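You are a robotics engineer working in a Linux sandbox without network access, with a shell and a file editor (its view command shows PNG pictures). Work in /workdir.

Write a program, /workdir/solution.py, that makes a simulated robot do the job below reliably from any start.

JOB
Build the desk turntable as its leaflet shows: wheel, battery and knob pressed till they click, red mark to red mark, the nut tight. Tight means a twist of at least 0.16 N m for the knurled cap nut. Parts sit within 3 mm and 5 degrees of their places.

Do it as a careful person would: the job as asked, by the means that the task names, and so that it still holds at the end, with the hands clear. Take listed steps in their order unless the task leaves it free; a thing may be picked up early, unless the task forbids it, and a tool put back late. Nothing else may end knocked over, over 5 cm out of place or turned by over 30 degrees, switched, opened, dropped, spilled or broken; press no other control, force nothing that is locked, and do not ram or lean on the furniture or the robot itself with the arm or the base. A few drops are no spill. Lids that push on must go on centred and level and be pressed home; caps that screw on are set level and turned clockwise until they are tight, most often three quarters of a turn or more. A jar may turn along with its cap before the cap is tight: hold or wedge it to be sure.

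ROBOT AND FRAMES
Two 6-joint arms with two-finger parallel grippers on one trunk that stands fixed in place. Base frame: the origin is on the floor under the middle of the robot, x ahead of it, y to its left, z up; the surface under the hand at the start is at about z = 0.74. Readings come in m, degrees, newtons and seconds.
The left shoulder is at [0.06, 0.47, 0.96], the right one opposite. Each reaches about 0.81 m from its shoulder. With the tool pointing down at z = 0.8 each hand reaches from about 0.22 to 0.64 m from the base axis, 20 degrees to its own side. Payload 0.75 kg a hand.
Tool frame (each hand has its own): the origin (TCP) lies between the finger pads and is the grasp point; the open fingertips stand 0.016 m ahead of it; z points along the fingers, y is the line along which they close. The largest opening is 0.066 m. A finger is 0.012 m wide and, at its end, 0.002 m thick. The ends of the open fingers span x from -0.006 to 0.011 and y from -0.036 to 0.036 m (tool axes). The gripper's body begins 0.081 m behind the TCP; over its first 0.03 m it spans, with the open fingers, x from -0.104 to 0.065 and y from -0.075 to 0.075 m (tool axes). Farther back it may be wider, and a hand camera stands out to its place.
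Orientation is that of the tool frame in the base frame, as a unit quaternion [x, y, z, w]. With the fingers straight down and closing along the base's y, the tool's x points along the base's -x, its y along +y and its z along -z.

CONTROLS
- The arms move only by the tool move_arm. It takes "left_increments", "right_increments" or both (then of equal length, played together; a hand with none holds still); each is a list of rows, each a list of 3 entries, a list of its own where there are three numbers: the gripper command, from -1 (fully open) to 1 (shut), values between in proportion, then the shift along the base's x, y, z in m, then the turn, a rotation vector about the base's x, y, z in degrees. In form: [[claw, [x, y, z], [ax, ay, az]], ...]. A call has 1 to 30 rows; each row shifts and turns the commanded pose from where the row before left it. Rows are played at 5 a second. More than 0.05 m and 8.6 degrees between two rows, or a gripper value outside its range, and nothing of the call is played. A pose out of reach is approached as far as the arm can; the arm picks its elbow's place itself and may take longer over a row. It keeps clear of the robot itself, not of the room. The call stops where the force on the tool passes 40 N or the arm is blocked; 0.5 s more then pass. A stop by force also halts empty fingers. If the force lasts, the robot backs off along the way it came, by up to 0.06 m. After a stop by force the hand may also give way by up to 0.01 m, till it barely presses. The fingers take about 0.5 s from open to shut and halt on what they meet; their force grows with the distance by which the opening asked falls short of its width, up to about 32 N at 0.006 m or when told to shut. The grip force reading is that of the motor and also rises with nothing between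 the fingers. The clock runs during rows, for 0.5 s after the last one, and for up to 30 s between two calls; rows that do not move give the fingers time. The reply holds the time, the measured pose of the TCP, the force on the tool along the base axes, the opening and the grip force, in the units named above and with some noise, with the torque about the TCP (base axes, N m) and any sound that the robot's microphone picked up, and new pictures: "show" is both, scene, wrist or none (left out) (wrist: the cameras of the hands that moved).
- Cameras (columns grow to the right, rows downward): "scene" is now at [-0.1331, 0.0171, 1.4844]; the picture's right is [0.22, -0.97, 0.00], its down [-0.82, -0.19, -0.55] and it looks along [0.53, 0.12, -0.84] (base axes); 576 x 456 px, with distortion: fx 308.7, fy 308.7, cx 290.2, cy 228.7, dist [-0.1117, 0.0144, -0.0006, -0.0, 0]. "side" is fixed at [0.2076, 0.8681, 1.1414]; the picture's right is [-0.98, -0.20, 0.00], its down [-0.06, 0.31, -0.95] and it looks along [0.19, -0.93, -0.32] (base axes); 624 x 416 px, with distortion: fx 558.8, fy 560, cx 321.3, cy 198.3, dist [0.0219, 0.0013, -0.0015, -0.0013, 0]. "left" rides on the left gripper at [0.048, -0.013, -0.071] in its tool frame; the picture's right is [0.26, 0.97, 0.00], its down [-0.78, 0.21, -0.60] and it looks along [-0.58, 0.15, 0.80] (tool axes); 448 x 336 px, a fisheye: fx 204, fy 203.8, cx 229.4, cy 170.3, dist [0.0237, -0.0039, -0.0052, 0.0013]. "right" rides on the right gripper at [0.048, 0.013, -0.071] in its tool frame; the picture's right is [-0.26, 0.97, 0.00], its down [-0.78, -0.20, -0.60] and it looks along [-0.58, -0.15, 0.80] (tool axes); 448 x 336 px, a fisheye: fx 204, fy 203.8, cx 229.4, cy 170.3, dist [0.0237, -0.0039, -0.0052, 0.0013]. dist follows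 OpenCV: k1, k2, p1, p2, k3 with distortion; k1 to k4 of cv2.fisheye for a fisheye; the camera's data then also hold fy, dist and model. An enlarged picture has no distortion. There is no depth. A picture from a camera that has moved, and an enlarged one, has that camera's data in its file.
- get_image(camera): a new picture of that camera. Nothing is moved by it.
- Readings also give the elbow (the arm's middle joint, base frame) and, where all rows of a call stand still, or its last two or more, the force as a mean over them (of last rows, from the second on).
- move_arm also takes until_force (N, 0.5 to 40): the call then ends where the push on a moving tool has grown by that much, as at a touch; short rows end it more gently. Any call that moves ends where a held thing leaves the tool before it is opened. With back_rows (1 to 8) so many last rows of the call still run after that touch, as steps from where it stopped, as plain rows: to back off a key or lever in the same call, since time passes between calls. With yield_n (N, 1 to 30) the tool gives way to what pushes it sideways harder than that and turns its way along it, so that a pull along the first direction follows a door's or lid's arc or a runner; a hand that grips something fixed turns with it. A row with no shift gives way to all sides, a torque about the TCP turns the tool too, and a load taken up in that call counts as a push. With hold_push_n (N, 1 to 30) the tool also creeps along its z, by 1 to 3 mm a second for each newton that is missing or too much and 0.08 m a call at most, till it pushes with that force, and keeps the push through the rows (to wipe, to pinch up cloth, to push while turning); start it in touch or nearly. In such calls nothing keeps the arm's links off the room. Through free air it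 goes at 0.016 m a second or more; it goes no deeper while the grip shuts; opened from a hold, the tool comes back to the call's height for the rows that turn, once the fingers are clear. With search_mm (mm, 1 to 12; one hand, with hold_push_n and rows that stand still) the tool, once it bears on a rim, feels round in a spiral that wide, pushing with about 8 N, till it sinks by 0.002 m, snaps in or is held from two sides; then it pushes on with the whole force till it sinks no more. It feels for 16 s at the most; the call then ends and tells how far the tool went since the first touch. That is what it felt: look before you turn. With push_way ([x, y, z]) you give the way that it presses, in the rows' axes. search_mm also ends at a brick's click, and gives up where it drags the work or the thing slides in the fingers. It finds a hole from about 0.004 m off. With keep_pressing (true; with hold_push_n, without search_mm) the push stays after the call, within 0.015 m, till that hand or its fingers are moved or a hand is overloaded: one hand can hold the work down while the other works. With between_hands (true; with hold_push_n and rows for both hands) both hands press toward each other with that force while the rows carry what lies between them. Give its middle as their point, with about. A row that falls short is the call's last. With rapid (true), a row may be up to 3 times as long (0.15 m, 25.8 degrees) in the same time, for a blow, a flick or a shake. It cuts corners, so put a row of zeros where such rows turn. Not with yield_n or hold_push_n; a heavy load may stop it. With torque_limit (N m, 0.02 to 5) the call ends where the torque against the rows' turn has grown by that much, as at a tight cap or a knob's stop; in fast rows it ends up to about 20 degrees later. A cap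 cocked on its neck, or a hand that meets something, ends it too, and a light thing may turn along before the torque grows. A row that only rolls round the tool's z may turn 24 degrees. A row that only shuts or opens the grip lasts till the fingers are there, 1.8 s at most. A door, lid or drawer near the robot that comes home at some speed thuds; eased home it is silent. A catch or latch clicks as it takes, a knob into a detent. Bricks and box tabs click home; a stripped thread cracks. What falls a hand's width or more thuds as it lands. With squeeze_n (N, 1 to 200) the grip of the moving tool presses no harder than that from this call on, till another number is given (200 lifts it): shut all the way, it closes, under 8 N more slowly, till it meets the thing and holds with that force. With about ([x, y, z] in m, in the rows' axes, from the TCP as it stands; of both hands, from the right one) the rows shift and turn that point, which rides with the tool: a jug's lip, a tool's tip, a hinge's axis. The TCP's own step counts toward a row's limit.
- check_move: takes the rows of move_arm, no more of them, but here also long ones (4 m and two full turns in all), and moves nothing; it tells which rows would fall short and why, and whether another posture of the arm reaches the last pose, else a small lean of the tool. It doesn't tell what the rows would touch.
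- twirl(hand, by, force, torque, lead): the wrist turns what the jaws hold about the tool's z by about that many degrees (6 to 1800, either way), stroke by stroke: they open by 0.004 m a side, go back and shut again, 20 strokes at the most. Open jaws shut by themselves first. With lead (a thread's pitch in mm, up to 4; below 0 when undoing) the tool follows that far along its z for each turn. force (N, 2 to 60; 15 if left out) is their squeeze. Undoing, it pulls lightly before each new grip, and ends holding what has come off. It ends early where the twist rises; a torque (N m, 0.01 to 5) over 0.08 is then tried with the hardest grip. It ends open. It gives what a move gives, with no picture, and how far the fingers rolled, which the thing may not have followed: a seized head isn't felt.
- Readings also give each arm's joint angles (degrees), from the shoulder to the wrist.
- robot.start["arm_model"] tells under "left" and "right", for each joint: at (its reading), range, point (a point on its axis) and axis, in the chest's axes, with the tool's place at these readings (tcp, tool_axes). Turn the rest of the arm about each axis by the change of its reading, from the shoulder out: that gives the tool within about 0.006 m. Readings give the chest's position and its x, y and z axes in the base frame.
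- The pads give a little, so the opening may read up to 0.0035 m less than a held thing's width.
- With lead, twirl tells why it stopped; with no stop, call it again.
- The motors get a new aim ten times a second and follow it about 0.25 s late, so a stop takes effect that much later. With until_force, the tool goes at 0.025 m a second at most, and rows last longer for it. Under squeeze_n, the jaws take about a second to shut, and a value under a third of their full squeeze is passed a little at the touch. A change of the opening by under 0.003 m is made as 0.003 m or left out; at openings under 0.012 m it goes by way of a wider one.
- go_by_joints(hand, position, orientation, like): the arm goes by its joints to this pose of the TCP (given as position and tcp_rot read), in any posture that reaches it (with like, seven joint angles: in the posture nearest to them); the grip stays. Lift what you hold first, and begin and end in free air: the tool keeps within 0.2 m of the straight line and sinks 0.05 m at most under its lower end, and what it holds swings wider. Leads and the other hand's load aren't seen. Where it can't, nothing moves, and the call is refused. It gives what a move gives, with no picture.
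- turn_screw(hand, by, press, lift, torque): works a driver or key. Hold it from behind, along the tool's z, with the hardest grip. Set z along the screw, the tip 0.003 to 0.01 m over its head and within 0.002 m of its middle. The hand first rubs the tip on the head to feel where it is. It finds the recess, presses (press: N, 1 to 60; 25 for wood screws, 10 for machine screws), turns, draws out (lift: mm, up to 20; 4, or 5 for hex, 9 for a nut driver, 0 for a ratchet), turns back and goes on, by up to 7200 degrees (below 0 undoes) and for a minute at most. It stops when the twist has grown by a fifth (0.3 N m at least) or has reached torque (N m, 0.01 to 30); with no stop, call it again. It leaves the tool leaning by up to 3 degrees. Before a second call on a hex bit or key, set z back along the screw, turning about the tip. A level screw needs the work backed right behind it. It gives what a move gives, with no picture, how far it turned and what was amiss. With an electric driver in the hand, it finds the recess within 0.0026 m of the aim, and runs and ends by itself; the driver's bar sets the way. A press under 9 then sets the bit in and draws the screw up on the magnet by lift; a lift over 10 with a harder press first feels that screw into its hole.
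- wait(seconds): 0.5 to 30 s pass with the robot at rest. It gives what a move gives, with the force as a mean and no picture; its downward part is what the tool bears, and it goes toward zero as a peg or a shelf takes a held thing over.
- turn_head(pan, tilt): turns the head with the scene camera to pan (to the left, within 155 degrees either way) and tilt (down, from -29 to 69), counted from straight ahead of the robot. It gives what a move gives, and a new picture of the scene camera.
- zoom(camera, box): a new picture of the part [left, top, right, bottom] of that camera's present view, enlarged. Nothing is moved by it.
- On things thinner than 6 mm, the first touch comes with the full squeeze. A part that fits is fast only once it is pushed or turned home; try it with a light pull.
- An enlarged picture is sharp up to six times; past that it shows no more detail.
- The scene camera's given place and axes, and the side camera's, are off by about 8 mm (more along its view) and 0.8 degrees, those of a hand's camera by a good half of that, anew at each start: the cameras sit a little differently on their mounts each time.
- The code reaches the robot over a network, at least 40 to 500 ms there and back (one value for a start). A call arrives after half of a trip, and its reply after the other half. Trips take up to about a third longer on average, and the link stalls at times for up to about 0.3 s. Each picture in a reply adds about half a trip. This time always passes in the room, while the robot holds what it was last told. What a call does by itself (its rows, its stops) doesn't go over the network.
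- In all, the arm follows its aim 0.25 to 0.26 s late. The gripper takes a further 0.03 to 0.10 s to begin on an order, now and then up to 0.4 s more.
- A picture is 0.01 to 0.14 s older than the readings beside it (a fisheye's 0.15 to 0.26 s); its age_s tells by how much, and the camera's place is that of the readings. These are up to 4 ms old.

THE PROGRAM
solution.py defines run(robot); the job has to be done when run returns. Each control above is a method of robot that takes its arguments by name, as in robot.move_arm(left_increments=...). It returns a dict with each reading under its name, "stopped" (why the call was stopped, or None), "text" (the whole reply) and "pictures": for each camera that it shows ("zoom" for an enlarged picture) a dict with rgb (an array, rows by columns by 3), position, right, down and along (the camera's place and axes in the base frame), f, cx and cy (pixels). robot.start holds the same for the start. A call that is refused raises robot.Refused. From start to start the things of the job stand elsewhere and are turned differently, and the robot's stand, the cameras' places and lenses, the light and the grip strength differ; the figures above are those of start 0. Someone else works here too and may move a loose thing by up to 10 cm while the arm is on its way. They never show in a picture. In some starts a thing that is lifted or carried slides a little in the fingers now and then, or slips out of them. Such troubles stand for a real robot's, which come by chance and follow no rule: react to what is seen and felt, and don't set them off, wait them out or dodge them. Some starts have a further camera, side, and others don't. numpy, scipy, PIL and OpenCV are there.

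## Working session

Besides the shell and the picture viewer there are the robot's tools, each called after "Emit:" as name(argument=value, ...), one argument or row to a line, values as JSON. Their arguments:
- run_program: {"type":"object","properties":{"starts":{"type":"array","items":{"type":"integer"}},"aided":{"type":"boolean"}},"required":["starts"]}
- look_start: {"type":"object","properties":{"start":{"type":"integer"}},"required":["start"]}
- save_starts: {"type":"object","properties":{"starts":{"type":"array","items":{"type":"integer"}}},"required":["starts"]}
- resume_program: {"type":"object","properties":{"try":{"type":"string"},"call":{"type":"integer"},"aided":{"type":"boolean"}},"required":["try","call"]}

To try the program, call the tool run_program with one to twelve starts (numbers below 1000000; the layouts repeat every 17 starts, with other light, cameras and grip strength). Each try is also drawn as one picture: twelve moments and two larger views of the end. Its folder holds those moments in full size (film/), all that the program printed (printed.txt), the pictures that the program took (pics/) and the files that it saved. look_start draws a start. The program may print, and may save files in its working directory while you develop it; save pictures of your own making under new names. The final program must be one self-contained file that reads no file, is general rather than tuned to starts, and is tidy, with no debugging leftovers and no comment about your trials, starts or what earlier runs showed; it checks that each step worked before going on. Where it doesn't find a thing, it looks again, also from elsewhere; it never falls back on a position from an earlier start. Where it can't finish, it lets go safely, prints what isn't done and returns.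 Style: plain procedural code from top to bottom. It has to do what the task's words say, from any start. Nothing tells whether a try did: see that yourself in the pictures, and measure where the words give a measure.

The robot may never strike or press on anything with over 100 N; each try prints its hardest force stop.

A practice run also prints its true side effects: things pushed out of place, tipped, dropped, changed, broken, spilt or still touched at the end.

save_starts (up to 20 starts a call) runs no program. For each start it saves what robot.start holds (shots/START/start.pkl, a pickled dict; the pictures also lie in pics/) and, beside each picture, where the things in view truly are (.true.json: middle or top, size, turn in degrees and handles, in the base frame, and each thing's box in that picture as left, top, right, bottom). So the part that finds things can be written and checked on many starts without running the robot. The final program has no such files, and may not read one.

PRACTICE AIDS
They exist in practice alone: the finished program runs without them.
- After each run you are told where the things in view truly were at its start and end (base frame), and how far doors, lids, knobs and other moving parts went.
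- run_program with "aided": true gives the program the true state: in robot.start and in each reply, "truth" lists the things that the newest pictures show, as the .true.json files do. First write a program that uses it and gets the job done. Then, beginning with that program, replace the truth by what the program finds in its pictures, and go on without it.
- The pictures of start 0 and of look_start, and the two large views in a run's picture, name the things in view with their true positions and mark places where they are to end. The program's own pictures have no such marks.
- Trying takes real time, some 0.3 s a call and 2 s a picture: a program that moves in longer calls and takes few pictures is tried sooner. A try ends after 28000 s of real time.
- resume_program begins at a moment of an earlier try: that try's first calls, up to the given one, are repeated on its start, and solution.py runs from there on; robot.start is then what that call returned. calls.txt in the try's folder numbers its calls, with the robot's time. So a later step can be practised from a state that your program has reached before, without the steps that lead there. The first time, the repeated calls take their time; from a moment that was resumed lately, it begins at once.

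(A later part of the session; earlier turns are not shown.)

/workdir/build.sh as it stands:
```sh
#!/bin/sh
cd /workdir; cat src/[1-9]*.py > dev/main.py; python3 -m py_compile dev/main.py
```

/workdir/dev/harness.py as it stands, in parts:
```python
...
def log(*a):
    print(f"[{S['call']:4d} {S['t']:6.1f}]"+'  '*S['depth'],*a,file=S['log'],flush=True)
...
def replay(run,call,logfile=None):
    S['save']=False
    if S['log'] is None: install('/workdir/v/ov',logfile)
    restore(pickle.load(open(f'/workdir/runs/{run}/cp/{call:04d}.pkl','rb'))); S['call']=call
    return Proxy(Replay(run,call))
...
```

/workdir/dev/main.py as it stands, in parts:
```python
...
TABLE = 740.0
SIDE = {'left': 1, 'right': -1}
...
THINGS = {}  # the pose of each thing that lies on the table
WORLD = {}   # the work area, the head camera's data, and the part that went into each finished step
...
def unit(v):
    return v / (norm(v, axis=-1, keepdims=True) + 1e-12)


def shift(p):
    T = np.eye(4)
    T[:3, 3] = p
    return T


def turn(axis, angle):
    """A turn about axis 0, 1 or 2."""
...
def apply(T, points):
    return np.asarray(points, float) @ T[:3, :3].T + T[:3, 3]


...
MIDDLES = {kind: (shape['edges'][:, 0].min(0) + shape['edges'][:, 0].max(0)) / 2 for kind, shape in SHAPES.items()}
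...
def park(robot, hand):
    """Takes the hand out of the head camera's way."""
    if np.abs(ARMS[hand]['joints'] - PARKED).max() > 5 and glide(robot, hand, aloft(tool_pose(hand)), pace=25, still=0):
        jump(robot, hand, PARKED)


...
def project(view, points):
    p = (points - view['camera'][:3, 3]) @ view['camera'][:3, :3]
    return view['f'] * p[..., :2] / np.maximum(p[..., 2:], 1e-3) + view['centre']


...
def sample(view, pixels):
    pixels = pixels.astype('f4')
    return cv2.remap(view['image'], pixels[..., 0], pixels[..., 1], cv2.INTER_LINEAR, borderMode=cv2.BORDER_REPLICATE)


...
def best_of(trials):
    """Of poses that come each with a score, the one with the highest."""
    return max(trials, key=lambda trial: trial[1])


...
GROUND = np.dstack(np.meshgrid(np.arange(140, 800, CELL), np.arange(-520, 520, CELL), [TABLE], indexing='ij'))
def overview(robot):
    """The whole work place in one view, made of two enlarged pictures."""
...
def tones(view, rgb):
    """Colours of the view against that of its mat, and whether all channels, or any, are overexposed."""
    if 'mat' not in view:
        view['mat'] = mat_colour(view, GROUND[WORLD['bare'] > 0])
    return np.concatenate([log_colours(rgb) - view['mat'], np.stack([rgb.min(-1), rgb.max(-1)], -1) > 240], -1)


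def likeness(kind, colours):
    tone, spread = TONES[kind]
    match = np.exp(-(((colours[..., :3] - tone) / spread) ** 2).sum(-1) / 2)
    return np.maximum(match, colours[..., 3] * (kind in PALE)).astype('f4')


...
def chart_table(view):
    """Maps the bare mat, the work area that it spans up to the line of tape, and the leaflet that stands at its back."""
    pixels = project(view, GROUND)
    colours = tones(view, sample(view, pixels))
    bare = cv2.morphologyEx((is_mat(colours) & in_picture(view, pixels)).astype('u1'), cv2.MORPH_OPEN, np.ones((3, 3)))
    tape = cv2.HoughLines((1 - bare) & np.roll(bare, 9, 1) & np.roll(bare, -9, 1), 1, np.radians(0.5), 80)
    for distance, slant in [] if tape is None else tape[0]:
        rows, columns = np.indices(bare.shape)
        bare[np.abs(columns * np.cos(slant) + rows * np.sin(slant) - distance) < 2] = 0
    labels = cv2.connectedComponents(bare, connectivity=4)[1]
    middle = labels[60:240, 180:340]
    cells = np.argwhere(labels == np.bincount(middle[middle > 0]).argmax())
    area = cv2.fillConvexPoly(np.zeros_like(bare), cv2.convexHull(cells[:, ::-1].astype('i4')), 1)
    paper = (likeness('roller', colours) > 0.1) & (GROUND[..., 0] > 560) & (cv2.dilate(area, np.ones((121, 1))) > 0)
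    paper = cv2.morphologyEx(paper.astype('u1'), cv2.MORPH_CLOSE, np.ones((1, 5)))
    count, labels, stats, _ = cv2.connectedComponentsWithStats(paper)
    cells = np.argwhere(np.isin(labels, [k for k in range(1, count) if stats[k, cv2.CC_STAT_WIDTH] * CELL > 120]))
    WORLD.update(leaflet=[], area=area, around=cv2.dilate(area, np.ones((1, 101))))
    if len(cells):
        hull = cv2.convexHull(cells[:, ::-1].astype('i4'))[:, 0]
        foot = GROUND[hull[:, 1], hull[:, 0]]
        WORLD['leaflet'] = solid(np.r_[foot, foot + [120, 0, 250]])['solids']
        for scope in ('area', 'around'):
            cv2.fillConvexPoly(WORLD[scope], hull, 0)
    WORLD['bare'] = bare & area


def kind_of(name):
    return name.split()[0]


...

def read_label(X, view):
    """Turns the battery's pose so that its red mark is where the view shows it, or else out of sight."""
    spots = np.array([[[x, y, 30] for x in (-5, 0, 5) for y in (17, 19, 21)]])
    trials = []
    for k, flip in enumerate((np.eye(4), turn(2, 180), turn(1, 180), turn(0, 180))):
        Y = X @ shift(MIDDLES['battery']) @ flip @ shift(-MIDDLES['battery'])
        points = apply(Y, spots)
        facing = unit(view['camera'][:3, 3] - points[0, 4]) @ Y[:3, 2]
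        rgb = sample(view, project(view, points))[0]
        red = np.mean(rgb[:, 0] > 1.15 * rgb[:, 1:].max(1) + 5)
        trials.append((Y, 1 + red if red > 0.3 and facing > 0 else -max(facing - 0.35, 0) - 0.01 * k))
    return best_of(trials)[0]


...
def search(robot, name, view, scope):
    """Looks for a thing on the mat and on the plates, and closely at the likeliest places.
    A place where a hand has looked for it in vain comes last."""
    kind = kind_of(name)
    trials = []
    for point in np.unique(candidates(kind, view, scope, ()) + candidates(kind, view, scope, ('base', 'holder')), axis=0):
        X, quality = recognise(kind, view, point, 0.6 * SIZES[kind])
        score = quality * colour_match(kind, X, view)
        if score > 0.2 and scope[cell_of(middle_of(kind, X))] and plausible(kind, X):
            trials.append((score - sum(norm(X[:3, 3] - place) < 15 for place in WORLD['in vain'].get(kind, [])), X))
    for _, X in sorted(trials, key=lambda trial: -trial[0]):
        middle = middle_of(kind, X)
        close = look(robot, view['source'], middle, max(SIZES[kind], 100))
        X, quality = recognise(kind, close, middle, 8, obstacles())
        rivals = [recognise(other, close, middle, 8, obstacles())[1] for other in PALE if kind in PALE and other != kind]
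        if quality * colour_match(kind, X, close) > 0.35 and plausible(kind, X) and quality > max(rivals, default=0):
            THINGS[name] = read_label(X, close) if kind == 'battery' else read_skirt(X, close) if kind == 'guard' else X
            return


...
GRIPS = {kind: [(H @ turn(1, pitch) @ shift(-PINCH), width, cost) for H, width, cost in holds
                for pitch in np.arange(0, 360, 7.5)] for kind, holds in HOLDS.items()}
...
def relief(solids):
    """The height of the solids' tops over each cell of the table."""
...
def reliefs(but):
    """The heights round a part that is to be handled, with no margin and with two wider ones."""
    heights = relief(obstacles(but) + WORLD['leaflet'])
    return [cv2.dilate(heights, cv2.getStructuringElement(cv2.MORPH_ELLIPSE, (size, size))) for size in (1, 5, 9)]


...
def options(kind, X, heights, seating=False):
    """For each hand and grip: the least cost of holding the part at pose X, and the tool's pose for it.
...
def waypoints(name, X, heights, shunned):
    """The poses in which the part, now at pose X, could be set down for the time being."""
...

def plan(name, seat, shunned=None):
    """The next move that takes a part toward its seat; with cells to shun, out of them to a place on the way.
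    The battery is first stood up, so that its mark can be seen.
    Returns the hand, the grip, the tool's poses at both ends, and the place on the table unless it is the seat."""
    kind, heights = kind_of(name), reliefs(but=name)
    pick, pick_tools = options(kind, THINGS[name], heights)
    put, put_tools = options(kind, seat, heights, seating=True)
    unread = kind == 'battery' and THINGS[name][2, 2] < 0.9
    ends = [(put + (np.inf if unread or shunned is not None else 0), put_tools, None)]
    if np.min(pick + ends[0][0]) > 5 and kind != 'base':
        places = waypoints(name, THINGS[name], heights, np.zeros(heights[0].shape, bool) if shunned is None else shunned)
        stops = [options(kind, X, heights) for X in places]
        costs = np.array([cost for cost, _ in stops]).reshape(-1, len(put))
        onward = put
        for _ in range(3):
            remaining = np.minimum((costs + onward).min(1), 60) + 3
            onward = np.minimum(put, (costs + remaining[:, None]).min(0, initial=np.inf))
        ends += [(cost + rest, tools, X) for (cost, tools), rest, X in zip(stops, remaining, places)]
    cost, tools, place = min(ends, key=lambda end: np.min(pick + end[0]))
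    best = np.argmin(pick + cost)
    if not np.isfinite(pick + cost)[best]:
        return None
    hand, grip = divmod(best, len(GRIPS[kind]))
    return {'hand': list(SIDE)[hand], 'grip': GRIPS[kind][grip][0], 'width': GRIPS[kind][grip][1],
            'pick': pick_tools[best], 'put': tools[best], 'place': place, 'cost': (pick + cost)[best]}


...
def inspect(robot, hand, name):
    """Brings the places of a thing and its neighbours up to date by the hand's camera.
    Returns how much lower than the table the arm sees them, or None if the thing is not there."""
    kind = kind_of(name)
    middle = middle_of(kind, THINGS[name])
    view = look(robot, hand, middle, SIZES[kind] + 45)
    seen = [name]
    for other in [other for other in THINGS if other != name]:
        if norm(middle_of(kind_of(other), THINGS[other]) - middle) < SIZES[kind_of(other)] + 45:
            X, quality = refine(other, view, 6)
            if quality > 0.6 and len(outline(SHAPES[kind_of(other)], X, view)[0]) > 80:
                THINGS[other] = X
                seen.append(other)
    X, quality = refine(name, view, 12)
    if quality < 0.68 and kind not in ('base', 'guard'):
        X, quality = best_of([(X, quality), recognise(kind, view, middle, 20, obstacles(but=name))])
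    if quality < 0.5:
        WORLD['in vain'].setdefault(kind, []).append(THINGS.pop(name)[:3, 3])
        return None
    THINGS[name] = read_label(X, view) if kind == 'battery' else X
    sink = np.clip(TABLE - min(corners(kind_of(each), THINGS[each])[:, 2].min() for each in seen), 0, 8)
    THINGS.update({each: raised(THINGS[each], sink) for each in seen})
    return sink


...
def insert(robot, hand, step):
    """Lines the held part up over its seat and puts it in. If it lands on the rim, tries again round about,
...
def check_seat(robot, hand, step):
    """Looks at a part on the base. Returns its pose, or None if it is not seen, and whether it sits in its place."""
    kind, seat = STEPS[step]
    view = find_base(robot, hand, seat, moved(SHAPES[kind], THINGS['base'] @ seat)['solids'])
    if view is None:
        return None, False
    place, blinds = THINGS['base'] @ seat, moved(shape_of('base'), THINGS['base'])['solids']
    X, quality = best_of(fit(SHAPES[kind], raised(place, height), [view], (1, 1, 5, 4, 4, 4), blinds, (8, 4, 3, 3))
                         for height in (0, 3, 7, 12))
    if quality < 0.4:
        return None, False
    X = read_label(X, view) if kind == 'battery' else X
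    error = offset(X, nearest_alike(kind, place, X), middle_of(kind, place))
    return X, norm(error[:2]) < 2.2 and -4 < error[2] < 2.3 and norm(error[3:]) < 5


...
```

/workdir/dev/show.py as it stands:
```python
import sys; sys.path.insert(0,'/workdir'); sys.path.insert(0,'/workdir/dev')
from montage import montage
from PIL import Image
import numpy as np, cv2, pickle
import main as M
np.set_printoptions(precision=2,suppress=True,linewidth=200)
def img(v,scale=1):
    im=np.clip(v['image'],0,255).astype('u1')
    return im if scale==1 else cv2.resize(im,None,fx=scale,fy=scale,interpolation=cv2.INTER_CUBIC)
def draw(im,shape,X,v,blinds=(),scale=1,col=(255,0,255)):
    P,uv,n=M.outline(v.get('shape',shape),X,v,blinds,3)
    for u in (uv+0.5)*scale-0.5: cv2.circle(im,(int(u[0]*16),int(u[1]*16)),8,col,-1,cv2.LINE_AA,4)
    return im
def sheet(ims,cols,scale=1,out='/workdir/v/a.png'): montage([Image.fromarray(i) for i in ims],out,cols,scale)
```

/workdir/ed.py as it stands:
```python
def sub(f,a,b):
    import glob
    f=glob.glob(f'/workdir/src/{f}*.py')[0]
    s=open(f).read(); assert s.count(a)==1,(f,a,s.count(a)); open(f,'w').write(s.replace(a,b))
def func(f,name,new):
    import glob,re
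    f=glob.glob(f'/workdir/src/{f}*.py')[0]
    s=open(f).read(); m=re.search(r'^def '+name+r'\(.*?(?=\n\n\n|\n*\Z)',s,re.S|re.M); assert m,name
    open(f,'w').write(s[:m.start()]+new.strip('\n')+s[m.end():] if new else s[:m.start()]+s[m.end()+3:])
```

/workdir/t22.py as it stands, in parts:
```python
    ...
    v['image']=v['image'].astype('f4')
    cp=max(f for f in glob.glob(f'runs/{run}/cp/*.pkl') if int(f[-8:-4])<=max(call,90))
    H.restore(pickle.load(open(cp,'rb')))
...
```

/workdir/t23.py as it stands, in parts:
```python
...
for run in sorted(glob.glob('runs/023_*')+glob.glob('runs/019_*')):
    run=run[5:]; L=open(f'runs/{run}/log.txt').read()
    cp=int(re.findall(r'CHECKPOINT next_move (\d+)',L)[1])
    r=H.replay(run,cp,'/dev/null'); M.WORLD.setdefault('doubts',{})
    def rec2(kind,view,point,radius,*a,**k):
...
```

View /workdir/v/a.png

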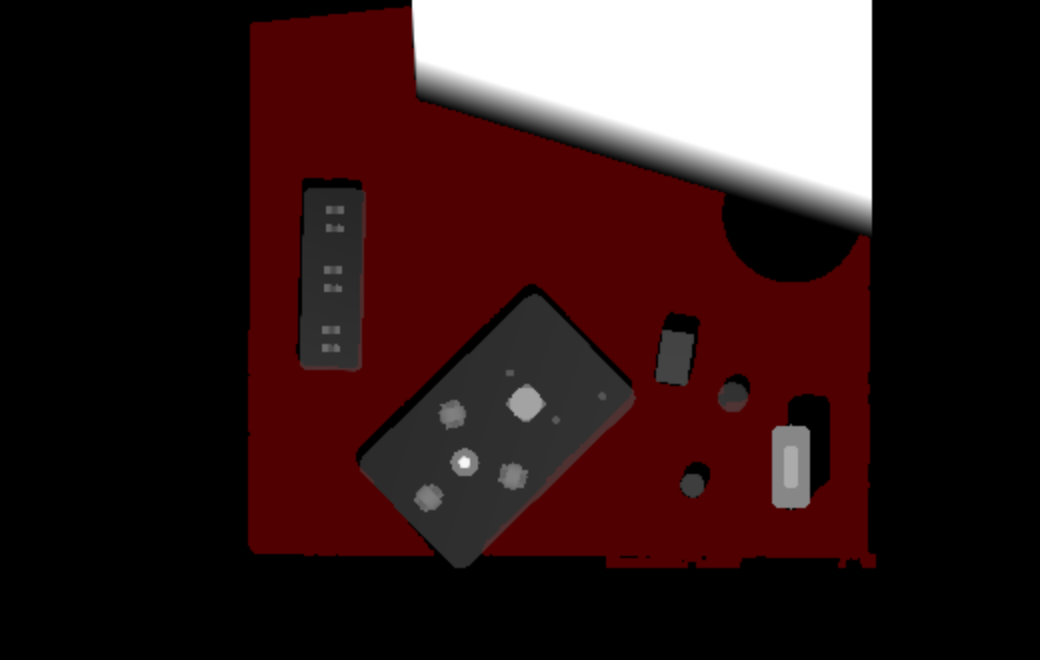

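```bash
cd /workdir; cat > t26.py <<'E'
import sys; sys.path.insert(0,'dev')
import harness as H, pickle, numpy as np, glob
from main import *
import main as M
tiles=[]
for run in sys.argv[1:]:
    cps=sorted(glob.glob(f'runs/{run}/cp/*.pkl'))
    L=open(f'runs/{run}/log.txt').read()
    import re
    c=[int(x) for x in re.findall(r'CHECKPOINT next_move (\d+)',L)][-1]
    rb=H.replay(run,c,'/dev/null')
    for hand in SIDE: M.park(rb,hand)
    view=M.overview(rb); M.chart_table(view)
    px=project(view,GROUND); rgb=sample(view,px); col=tones(view,rgb)
    paper=(likeness('roller',col)>0.1)&(GROUND[...,0]>560)
    im=np.clip(rgb,0,255).astype('u1'); im[paper]=(im[paper]*np.array([1,0.5,1])).astype('u1')
    lf=(relief(WORLD['leaflet'])>TABLE).astype('u1')
    cv2.drawContours(im,cv2.findContours(lf,0,1)[0],-1,(255,0,0),1)
    cv2.drawContours(im,cv2.findContours(WORLD['area'],0,1)[0],-1,(0,160,0),1)
    im=np.ascontiguousarray(im[::-1,::-1,::-1]); cv2.putText(im,run,(3,320),0,0.5,(0,0,255),1)
    tiles.append(im)
while len(tiles)%3: tiles.append(tiles[0]*0)
cv2.imwrite('v/a.png',np.vstack([np.hstack(tiles[i:i+3]) for i in range(0,len(tiles),3)]))
E
python3 t26.py $(cd runs; ls -d 024_* 023_start3* )
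```

```text
(no output)
```

View /workdir/v/a.png

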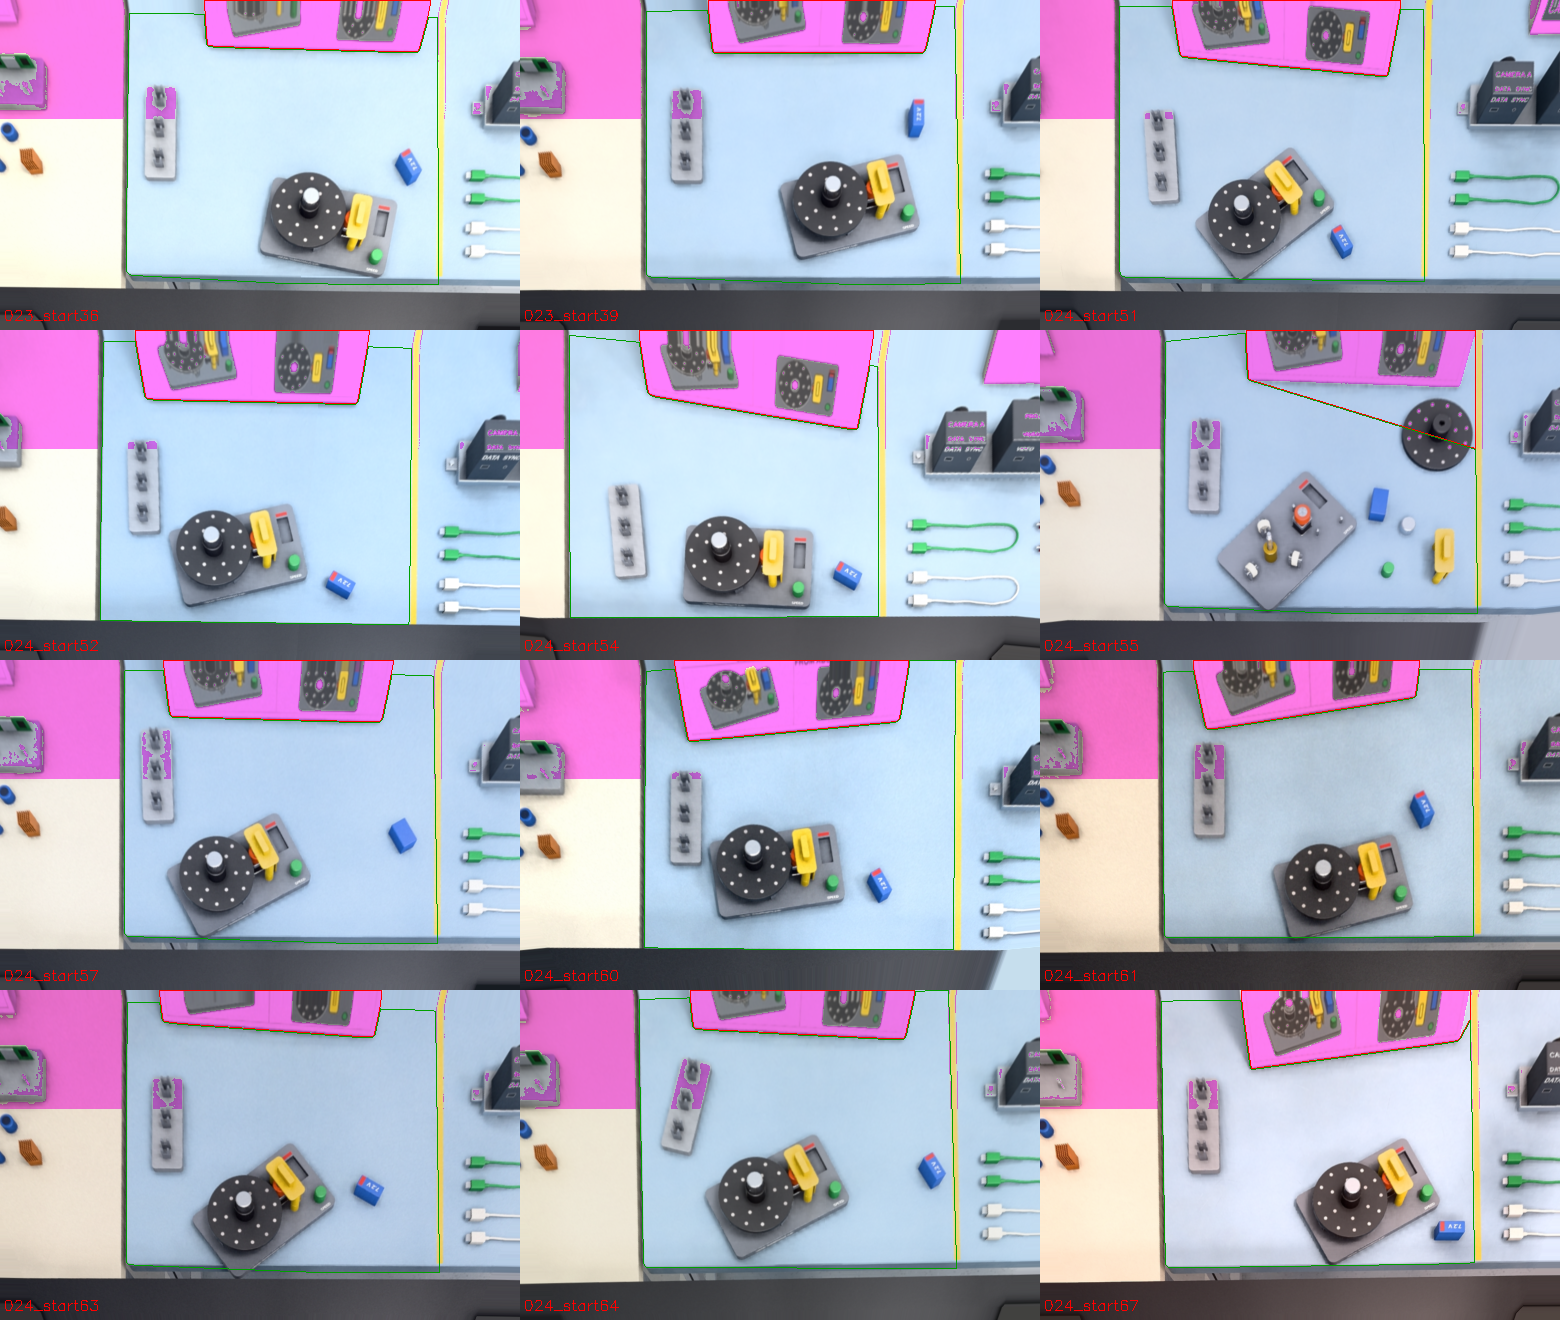

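```bash
cd /workdir; python3 - <<'E'
from ed import *
sub(5,"""    paper = cv2.morphologyEx(paper.astype('u1'), cv2.MORPH_CLOSE, np.ones((1, 5)))
""","""    paper = cv2.morphologyEx(paper.astype('u1'), cv2.MORPH_OPEN, np.ones((1, 5)))
    paper = cv2.morphologyEx(paper, cv2.MORPH_CLOSE, np.ones((1, 5)))
""")
E
./build.sh; grep -n "CHECKPOINT next_move" runs/024_start57/log.txt | awk '{print $NF}' | tr '\n' ' '; echo; W=200 ./lg 024_start57 400 9999 'plan battery|inspect bat|set_down|EXC|find_held|advance|make_room' | grep -v "^[0-9]* \(set_down\|advance\|make_room\) *$" | tail -70
```

```text
3 51 78 94 111 127 143 157 179 202 229 253 277 304 330 411 436 465 481 496 518 533 539 552 570 585 607 622 644 661 677 692 704 
558 plan battery None -> {hand=right width=30 pick=<318.1,-219.0,762.6 t1.1 y-121> put=<403.2,-157.8,762.0 t0.0 y-120> place=<389.0,-152.5,751.0 t90.0 y150> cost=6.41} 
561 inspect battery -> 1.63 [[0.66]] <303.0,-212.8,751.6 t89.3 y-147>
566 set_down <389.0,-152.5,751.0 t90.0 y150>
567 find_held [[0.61]] [ 0.7 14.9 11.8] z[ 0.3 -57.3 0.5] w29.1
574 plan battery -> {hand=right width=30 pick=<403.2,-157.8,762.0 t0.0 y-120> put=<472.2,-234.7,762.0 t0.0 y-150> place=<462.5,-223.0,751.0 t90.0 y120> cost=6.36} 
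574 advance battery 10
574 plan battery None -> {hand=right width=30 pick=<403.2,-157.8,762.0 t0.0 y-120> put=<472.2,-234.7,762.0 t0.0 y-150> place=<462.5,-223.0,751.0 t90.0 y120> cost=6.36} 
576 inspect battery -> 2.14 [[0.71]] <388.6,-153.0,751.7 t89.5 y76>
581 set_down <462.5,-223.0,751.0 t90.0 y120>
582 find_held [[0.73]] [ 2. 14.8 11. ] z[ -0. -57.3 0.2] w29.0
589 plan battery -> {hand=right width=30 pick=<472.2,-234.7,762.0 t0.0 y-150> put=<409.2,-171.8,762.0 t0.0 y-120> place=<395.0,-166.5,751.0 t90.0 y150> cost=6.42} 
589 advance battery 10
589 plan battery None -> {hand=right width=30 pick=<472.2,-234.7,762.0 t0.0 y-150> put=<409.2,-171.8,762.0 t0.0 y-120> place=<395.0,-166.5,751.0 t90.0 y150> cost=6.42} 
591 inspect battery -> 1.54 [[0.67]] <476.9,-248.8,751.6 t89.9 y24>
591 plan battery None -> {hand=right width=50 pick=<464.7,-228.1,761.1 t45.1 y119> put=<317.5,-152.0,764.0 t45.0 y180> place=<308.0,-152.0,740.0 t0.0 y180> cost=6.73} 
594 inspect battery -> 1.17 [[0.77]] <462.5,-224.1,751.3 t89.9 y-159>
594 plan battery None -> {hand=right width=30 pick=<472.1,-235.8,762.4 t0.8 y-150> put=<409.2,-171.8,762.0 t0.0 y-120> place=<395.0,-166.5,751.0 t90.0 y150> cost=6.42} 
597 inspect battery -> 1.56 [[0.68]] <461.7,-222.7,751.6 t89.8 y-160>
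603 set_down <395.0,-166.5,751.0 t90.0 y150>
604 find_held [[0.6]] [ 0.4 14.9 11.5] z[ 0.4 -57.3 0.3] w29.0
611 plan battery -> {hand=right width=30 pick=<409.2,-171.8,762.0 t0.0 y-120> put=<488.2,-234.7,762.0 t0.0 y-150> place=<478.5,-223.0,751.0 t90.0 y120> cost=6.33} 
611 advance battery 10
611 plan battery None -> {hand=right width=30 pick=<409.2,-171.8,762.0 t0.0 y-120> put=<488.2,-234.7,762.0 t0.0 y-150> place=<478.5,-223.0,751.0 t90.0 y120> cost=6.33} 
613 inspect battery -> 2.47 [[0.71]] <393.9,-166.6,751.7 t89.6 y75>
618 set_down <478.5,-223.0,751.0 t90.0 y120>
619 find_held [[0.74]] [ 3.2 14.8 10.3] z[ -0.1 -57.3 0.5] w29.1
626 plan battery -> {hand=right width=30 pick=<488.2,-234.7,762.0 t0.0 y-150> put=<420.2,-176.7,762.0 t0.0 y-150> place=<410.5,-165.0,751.0 t90.0 y120> cost=6.41} 
626 advance battery 10
626 plan battery None -> {hand=right width=30 pick=<488.2,-234.7,762.0 t0.0 y-150> put=<420.2,-176.7,762.0 t0.0 y-150> place=<410.5,-165.0,751.0 t90.0 y120> cost=6.41} 
628 inspect battery -> 1.59 [[0.67]] <493.5,-248.2,751.7 t89.8 y19>
628 plan battery None -> {hand=right width=50 pick=<481.2,-227.5,761.1 t45.3 y119> put=<319.5,-152.0,764.0 t45.0 y180> place=<310.0,-152.0,740.0 t0.0 y180> cost=6.71} 
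631 inspect battery -> 0.99 [[0.76]] <479.1,-223.5,751.3 t89.8 y-163>
631 plan battery None -> {hand=right width=30 pick=<488.8,-235.2,762.4 t0.8 y-149> put=<420.2,-176.7,762.0 t0.0 y-150> place=<410.5,-165.0,751.0 t90.0 y120> cost=6.41} 
634 inspect battery -> 1.41 [[0.66]] <478.5,-222.1,751.6 t89.6 y-165>
640 set_down <410.5,-165.0,751.0 t90.0 y120>
641 find_held [[0.63]] [ 1.3 14.9 10.5] z[ 0.2 -57.3 0.6] w29.1
648 plan battery -> {hand=right width=30 pick=<420.2,-176.7,762.0 t0.0 y-150> put=<470.2,-258.7,762.0 t0.0 y-150> place=<460.5,-247.0,751.0 t90.0 y120> cost=6.39} 
648 advance battery 10
648 plan battery None -> {hand=right width=30 pick=<420.2,-176.7,762.0 t0.0 y-150> put=<470.2,-258.7,762.0 t0.0 y-150> place=<460.5,-247.0,751.0 t90.0 y120> cost=6.39} 
650 inspect battery -> 1.61 [[0.69]] <411.6,-164.1,751.6 t89.6 y-166>
657 set_down <460.5,-247.0,751.0 t90.0 y120>
658 find_held [[0.72]] [ 1.6 14.8 10.2] z[ 0.4 -57.3 0.3] w29.1
665 plan battery -> {hand=right width=30 pick=<470.2,-258.7,762.0 t0.0 y-150> put=<426.2,-184.7,762.0 t0.0 y-150> place=<416.5,-173.0,751.0 t90.0 y120> cost=6.40} 
665 advance battery 10
665 plan battery None -> {hand=right width=30 pick=<470.2,-258.7,762.0 t0.0 y-150> put=<426.2,-184.7,762.0 t0.0 y-150> place=<416.5,-173.0,751.0 t90.0 y120> cost=6.40} 
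667 inspect battery -> 1.90 [[0.72]] <459.3,-247.3,751.7 t89.5 y48>
673 set_down <416.5,-173.0,751.0 t90.0 y120>
674 find_held [[0.74]] [ 2.5 14.8 10.6] z[ 0. -57.3 0.4] w29.1
681 plan battery -> {hand=right width=30 pick=<426.2,-184.7,762.0 t0.0 y-150> put=<442.2,-280.7,762.0 t0.0 y-150> place=<432.5,-269.0,751.0 t90.0 y120> cost=6.47} 
681 advance battery 10
681 plan battery None -> {hand=right width=30 pick=<426.2,-184.7,762.0 t0.0 y-150> put=<442.2,-280.7,762.0 t0.0 y-150> place=<432.5,-269.0,751.0 t90.0 y120> cost=6.47} 
683 inspect battery -> 1.98 [[0.74]] <416.7,-174.7,751.6 t89.5 y47>
688 set_down <432.5,-269.0,751.0 t90.0 y120>
689 find_held [[0.73]] [ 3.3 14.8 10.7] z[ -0.1 -57.3 0.3] w29.1
696 plan battery -> {hand=right width=30 pick=<442.2,-280.7,762.0 t0.0 y-150> put=<432.2,-192.7,762.0 t0.0 y-150> place=<422.5,-181.0,751.0 t90.0 y120> cost=6.40} 
696 advance battery 10
696 plan battery None -> {hand=right width=30 pick=<442.2,-280.7,762.0 t0.0 y-150> put=<432.2,-192.7,762.0 t0.0 y-150> place=<422.5,-181.0,751.0 t90.0 y120> cost=6.40} 
698 inspect battery -> 1.24 [[0.67]] <447.2,-295.1,751.6 t89.9 y24>
698 plan battery None -> {hand=right width=50 pick=<435.0,-274.4,761.1 t45.1 y119> put=<319.5,-152.0,764.0 t45.0 y180> place=<310.0,-152.0,740.0 t0.0 y180> cost=6.86} 
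701 inspect battery -> 1.05 [[0.76]] <432.9,-270.4,751.3 t89.9 y-156>
701 plan battery None -> {hand=right width=30 pick=<442.5,-282.2,762.4 t0.8 y-150> put=<432.2,-192.7,762.0 t0.0 y-150> place=<422.5,-181.0,751.0 t90.0 y120> cost=6.40} 
704 inspect battery -> 1.28 [[0.68]] <447.2,-295.0,751.6 t89.8 y21>
708 plan battery -> {hand=right width=50 pick=<435.0,-274.3,761.1 t45.2 y119> put=<319.5,-152.0,764.0 t45.0 y180> place=<310.0,-152.0,740.0 t0.0 y180> cost=6.86} 
708 advance battery 10
708 plan battery None -> {hand=right width=50 pick=<435.0,-274.3,761.1 t45.2 y119> put=<319.5,-152.0,764.0 t45.0 y180> place=<310.0,-152.0,740.0 t0.0 y180> cost=6.86} 
710 inspect battery -> 1.12 [[0.76]] <432.9,-270.5,751.3 t89.7 y-172>
710 plan battery None -> {hand=right width=30 pick=<442.5,-282.3,762.4 t0.8 y-150> put=<430.2,-192.7,762.0 t0.0 y-150> place=<420.5,-181.0,751.0 t90.0 y120> cost=6.41} 
713 inspect battery -> 1.28 [[0.67]] <447.2,-295.2,751.6 t89.9 y24>
713 plan battery None -> {hand=right width=50 pick=<435.0,-274.5,761.1 t45.1 y119> put=<319.5,-152.0,764.0 t45.0 y180> place=<310.0,-152.0,740.0 t0.0 y180> cost=6.86} 
716 inspect battery -> 1.09 [[0.76]] <433.1,-270.3,751.3 t89.8 y-161>
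```

```bash
cd /workdir; W=200 ./lg 024_start57 460 560 'plan battery N|inspect bat|set_down <|EXC|find_held|survey' | tail -40; cd runs/024_start57/ov; ../../../mo 4 0.8 0470_inspect.jpg 0576_inspect.jpg 0582_find_held.jpg 0591_inspect.jpg 0594_inspect.jpg 0597_inspect.jpg 0604_find_held.jpg 0650_inspect.jpg; ls | grep -E "^04[6-9]"
```

```text
469 survey missing []
469 plan battery None -> {hand=right width=30 pick=<367.0,-318.6,761.7 t0.8 y132> put=<432.2,-198.7,762.0 t0.0 y-150> place=<422.5,-187.0,751.0 t90.0 y120> cost=6.45} 
471 inspect battery -> 1.59 [[0.79]] <379.0,-307.8,751.6 t89.9 y128>
477 set_down <422.5,-187.0,751.0 t90.0 y120>
478 find_held [[0.72]] [ 1.5 14.8 10.2] z[ 0.2 -57.3 -0.2] w29.0
485 survey missing []
485 plan battery None -> {hand=right width=30 pick=<432.2,-198.7,762.0 t0.0 y-150> put=<488.2,-276.7,762.0 t0.0 y-150> place=<478.5,-265.0,751.0 t90.0 y120> cost=6.37} 
487 inspect battery -> 1.39 [[0.69]] <419.5,-187.7,751.5 t89.8 y-158>
492 set_down <478.5,-265.0,751.0 t90.0 y120>
493 find_held [[0.64]] [ 3.2 14.9 11.9] z[ 0.2 -57.3 0.2] w29.0
500 survey missing []
500 plan battery None -> {hand=right width=30 pick=<488.2,-276.7,762.0 t0.0 y-150> put=<432.2,-198.7,762.0 t0.0 y-150> place=<422.5,-187.0,751.0 t90.0 y120> cost=6.41} 
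502 inspect battery -> 1.32 [[0.65]] <493.3,-290.4,751.7 t89.8 y20>
502 plan battery None -> {hand=right width=50 pick=<481.1,-269.6,761.1 t45.3 y119> put=<319.5,-152.0,764.0 t45.0 y180> place=<310.0,-152.0,740.0 t0.0 y180> cost=6.77} 
505 inspect battery -> 1.15 [[0.77]] <479.4,-265.6,751.3 t89.7 y-167>
505 plan battery None -> {hand=right width=30 pick=<489.0,-277.4,762.4 t0.9 y-150> put=<432.2,-198.7,762.0 t0.0 y-150> place=<422.5,-187.0,751.0 t90.0 y120> cost=6.41} 
508 inspect battery -> 1.54 [[0.66]] <478.6,-264.5,751.6 t89.6 y-165>
514 set_down <422.5,-187.0,751.0 t90.0 y120>
515 find_held [[0.6]] [ 2.2 14.9 11.7] z[ 0.1 -57.3 0.6] w29.1
522 survey missing []
522 plan battery None -> {hand=right width=30 pick=<432.2,-198.7,762.0 t0.0 y-150> put=<311.2,-149.8,762.0 t0.0 y-120> place=<297.0,-144.5,751.0 t90.0 y150> cost=6.52} 
524 inspect battery -> 2.06 [[0.75]] <421.8,-187.1,751.7 t89.6 y46>
529 set_down <297.0,-144.5,751.0 t90.0 y150>
530 find_held [[0.73]] [ 2.7 14.8 9.7] z[ 0. -57.3 -0.1] w29.0
537 survey missing []
537 plan battery None -> {hand=right width=30 pick=<311.2,-149.8,762.0 t0.0 y-120> put=<416.2,-152.7,762.0 t0.0 y-150> place=<406.5,-141.0,751.0 t90.0 y120> cost=6.38} 
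539 inspect battery [[0.16]] None
544 survey missing []
544 plan battery None -> {hand=right width=30 pick=<316.2,-217.9,761.7 t1.0 y-121> put=<432.2,-198.7,762.0 t0.0 y-150> place=<422.5,-187.0,751.0 t90.0 y120> cost=6.41} 
546 inspect battery -> 1.68 [[0.66]] <328.4,-228.4,751.6 t89.9 y56>
546 plan battery None -> {hand=right width=50 pick=<307.8,-216.0,761.1 t45.1 y147> put=<297.2,-125.7,764.0 t45.0 y-60> place=<302.0,-134.0,740.0 t0.0 y-60> cost=8.97} 
549 inspect battery -> 1.24 [[0.74]] <304.5,-213.4,751.3 t89.3 y-165>
549 plan battery None -> {hand=right width=30 pick=<318.4,-219.1,762.5 t1.0 y-121> put=<432.2,-198.7,762.0 t0.0 y-150> place=<422.5,-187.0,751.0 t90.0 y120> cost=6.41} 
552 inspect battery -> 1.51 [[0.67]] <328.5,-228.4,751.6 t89.9 y54>
556 survey missing []
556 plan battery None -> {hand=right width=50 pick=<307.9,-216.0,761.1 t45.1 y147> put=<408.3,-166.8,764.0 t45.0 y150> place=<400.0,-162.0,740.0 t0.0 y150> cost=9.00} 
558 inspect battery -> 1.39 [[0.75]] <304.2,-213.3,751.3 t89.3 y-162>
558 plan battery None -> {hand=right width=30 pick=<318.1,-219.0,762.6 t1.1 y-121> put=<403.2,-157.8,762.0 t0.0 y-120> place=<389.0,-152.5,751.0 t90.0 y150> cost=6.41} 
0468_survey.jpg
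0471_inspect.jpg
0478_find_held.jpg
0484_survey.jpg
0487_inspect.jpg
0493_find_held.jpg
0499_survey.jpgTraceback (most recent call last):
  File "/workdir/montage.py", line 12, in <module>
    montage(sys.argv[4:],sys.argv[1],int(sys.argv[2]),float(sys.argv[3]))
    ~~~~~~~^^^^^^^^^^^^^^^^^^^^^^^^^^^^^^^^^^^^^^^^^^^^^^^^^^^^^^^^^^^^^^
  File "/workdir/montage.py", line 4, in montage
    ims=[Image.open(f).convert('RGB') if isinstance(f,str) else f for f in files]
         ~~~~~~~~~~^^^
    fp = builtins.open(filename, "rb")
FileNotFoundError: [Errno 2] No such file or directory: '0470_inspect.jpg'
```

```bash
cd /workdir; cat mo; P=runs/024_start57/ov; ./mo 4 0.9 $P/0471_inspect.jpg $P/0487_inspect.jpg $P/0493_find_held.jpg $P/0502_inspect.jpg $P/0505_inspect.jpg $P/0508_inspect.jpg $P/0515_find_held.jpg $P/0524_inspect.jpg
```

```text
#!/bin/bash
# mo cols scale files...
python3 /workdir/montage.py /workdir/v/a.png "$@"
```

View /workdir/v/a.png

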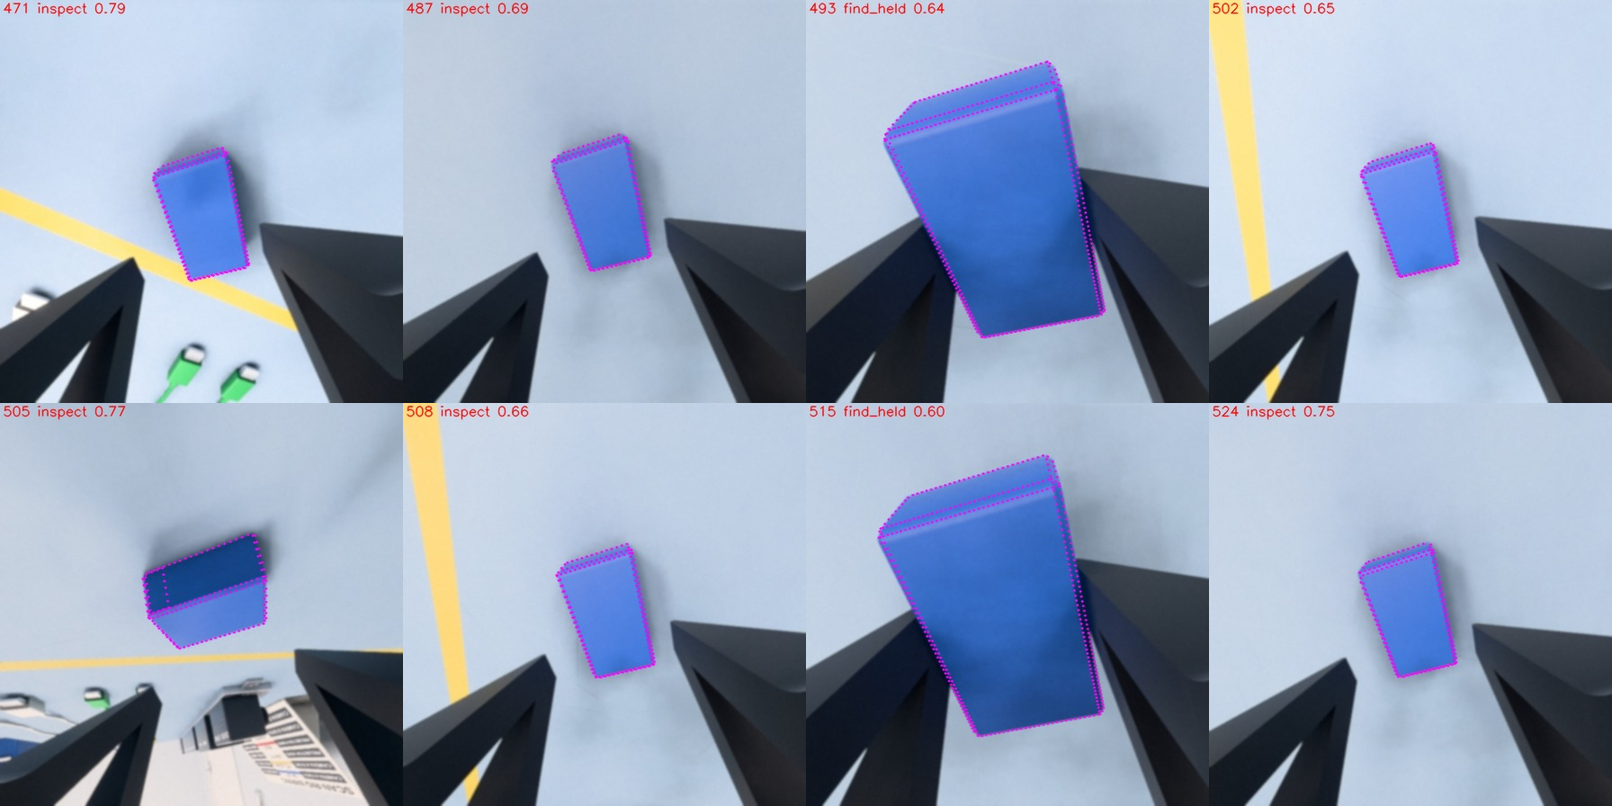

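```bash
cd /workdir; python3 - <<'E'
from ed import *
func(6,'plan','''def plan(name, seat, shunned=None):
    """The next move that takes a part toward its seat; with cells to shun, out of them to a place on the way.
    Returns the hand, the grip, the tool's poses at both ends, and the place on the table unless it is the seat."""
    kind, heights = kind_of(name), reliefs(but=name)
    pick, pick_tools = options(kind, THINGS[name], heights)
    put, put_tools = options(kind, seat, heights, seating=True)
    ends = [(put + (unready(kind, THINGS[name]) if shunned is None else np.inf), put_tools, None)]
    if np.min(pick + ends[0][0]) > 5 and kind != 'base':
        places = waypoints(name, THINGS[name], heights, np.zeros(heights[0].shape, bool) if shunned is None else shunned)
        stops = [options(kind, X, heights) for X in places]
        costs = np.array([cost for cost, _ in stops]).reshape(-1, len(put))
        onward = direct = np.array([put + unready(kind, X) for X in places]).reshape(costs.shape)
        for _ in range(4):
            remaining = np.minimum((costs + onward).min(1), 60) + 3
            onward = np.minimum(direct, (costs + remaining[:, None]).min(0, initial=np.inf))
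        ends += [(cost + rest, tools, X) for (cost, tools), rest, X in zip(stops, remaining, places)]
    cost, tools, place = min(ends, key=lambda end: np.min(pick + end[0]))
    best = np.argmin(pick + cost)
    if not np.isfinite(pick + cost)[best]:
        return None
    hand, grip = divmod(best, len(GRIPS[kind]))
    return {'hand': list(SIDE)[hand], 'grip': GRIPS[kind][grip][0], 'width': GRIPS[kind][grip][1],
            'pick': pick_tools[best], 'put': tools[best], 'place': place, 'cost': (pick + cost)[best]}
''')
sub(6,'def plan(name, seat','''def unready(kind, X):
    """The cost of seating a part straight from pose X: the battery is first stood up, so that its mark can be seen."""
    return np.inf if kind == 'battery' and X[2, 2] < 0.9 else 0


def plan(name, seat''')
func(5,'read_label','''def read_label(X, view, expected):
    """Turns the battery's pose so that its red mark is where the view shows it, or else out of sight and as expected."""
    spots = np.array([[[x, y, 30] for x in (-5, 0, 5) for y in (17, 19, 21)]])
    trials = []
    for flip in (np.eye(4), turn(2, 180), turn(1, 180), turn(0, 180)):
        Y = X @ shift(MIDDLES['battery']) @ flip @ shift(-MIDDLES['battery'])
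        points = apply(Y, spots)
        facing = unit(view['camera'][:3, 3] - points[0, 4]) @ Y[:3, 2]
        rgb = sample(view, project(view, points))[0]
        red = np.mean(rgb[:, 0] > 1.15 * rgb[:, 1:].max(1) + 5)
        agreement = 0.01 * (2 * Y[:3, 2] @ expected[:3, 2] + Y[:3, 1] @ expected[:3, 1])
        trials.append((Y, 1 + red if red > 0.3 and facing > 0 else agreement - max(facing - 0.35, 0)))
    return best_of(trials)[0]
''')
sub(5,"read_label(X, close) if","read_label(X, close, X) if")
sub(8,"THINGS[name] = read_label(X, view) if","THINGS[name] = read_label(X, view, THINGS[name]) if")
sub(8,"X = read_label(X, view) if","X = read_label(X, view, place) if")
E
./build.sh; cat t12.py | head -60
```

```text
# offline planning on the true layouts
import sys,time,json; sys.path.insert(0,'/workdir/dev')
from show import *; from truth import things
N={'turntable base':'base','roller holder':'holder','brass bearing':'bearing','stepper motor':'motor','dotted platter':'platter','wheel guard':'guard','drive wheel':'wheel','knurled cap nut':'nut','battery pack':'battery','speed knob':'knob','roller':'roller'}
for h in M.SIDE: M.ARMS[h]=dict(zero=np.zeros(6),setbacks=[])
def load(s):
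    M.THINGS.clear(); W=M.WORLD; W['done']={}; W['leaflet']=[]; W['stuck']=[]; k=0; T=things(s)
    line=[t['centre'][1] for t in T if 'plug' in t['name']]; line=max(line)*1000+55 if line else -330
    for t in T:
        if t['name'] not in N: continue
        n=N[t['name']]; c=np.array(t['centre'])*1000
        if n=='roller':
            k+=1; n=f'roller {k}'; rest=M.RESTS['roller'][{751:1,753:2}.get(round(c[2]),0)][0]
        else: rest=M.RESTS[n][0][0]
        M.THINGS[n]=M.resting(M.kind_of(n),rest,t['yaw'],c[0],c[1],752 if n[:6]=='roller' and c[2]>760 else 740)
    if 'holder' not in M.THINGS:
        import glob,pickle
        for f in sorted(glob.glob(f'runs/017_start{s}/cp/*.pkl'))[2:]:
            D=pickle.load(open(f,"rb"))[1]
            if "holder" in D: M.THINGS["holder"]=D["holder"]; break
    G=M.GROUND; W['area']=((G[...,0]>220)&(G[...,0]<700)&(G[...,1]>line)&(G[...,1]<line+620)).astype('u1'); W['bare']=W['area']
def tilt(T): return int(M.angle_between(T[:3,2],-M.UP))
def do(name,seat,shun=None):
    out=''
    for i in range(4):
        p=M.plan(name,seat,shun)
        if p is None: return out+' NONE'
        out+=f" {p['hand'][0]}{tilt(p['pick'])}>{tilt(p['put'])}({p['cost']:.0f})"
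        if p['place'] is None: return out
        M.THINGS[name]=p['place']; out+='*'
        if shun is not None: return out
    return out+' LOOP'
if __name__=='__main__':
  for s in map(int,sys.argv[1:]) if sys.argv[1:] else range(17):
    load(s); t=time.time(); X=M.THINGS['base']; Y=M.choose_stand(); C=M.corridor(X,Y)
    print(s,X[:2,3],'->',Y[:2,3],round(M.awkwardness(Y),1),'missing',[n for n in M.NAMES if n not in M.THINGS])
    o=''
    for n in M.in_the_way(C):
        if n=='holder': o+=' HOLDER'; continue
        seat=[Y@S for k,S in M.STEPS if k==M.kind_of(n)][0]; o+=' '+n+do(n,seat,C|M.footprint([Y],25))
    print('   clear',o); M.THINGS['base']=Y; o=''
    for i,(k,S) in enumerate(M.STEPS):
        ns=[n for n in M.THINGS if M.kind_of(n)==k]
        if not ns: continue
        n=ns[0]; o+=' '+k[:3]+do(n,Y@S); M.WORLD['done'][i]=n; del M.THINGS[n]
    print('   ',o,round(time.time()-t))
```

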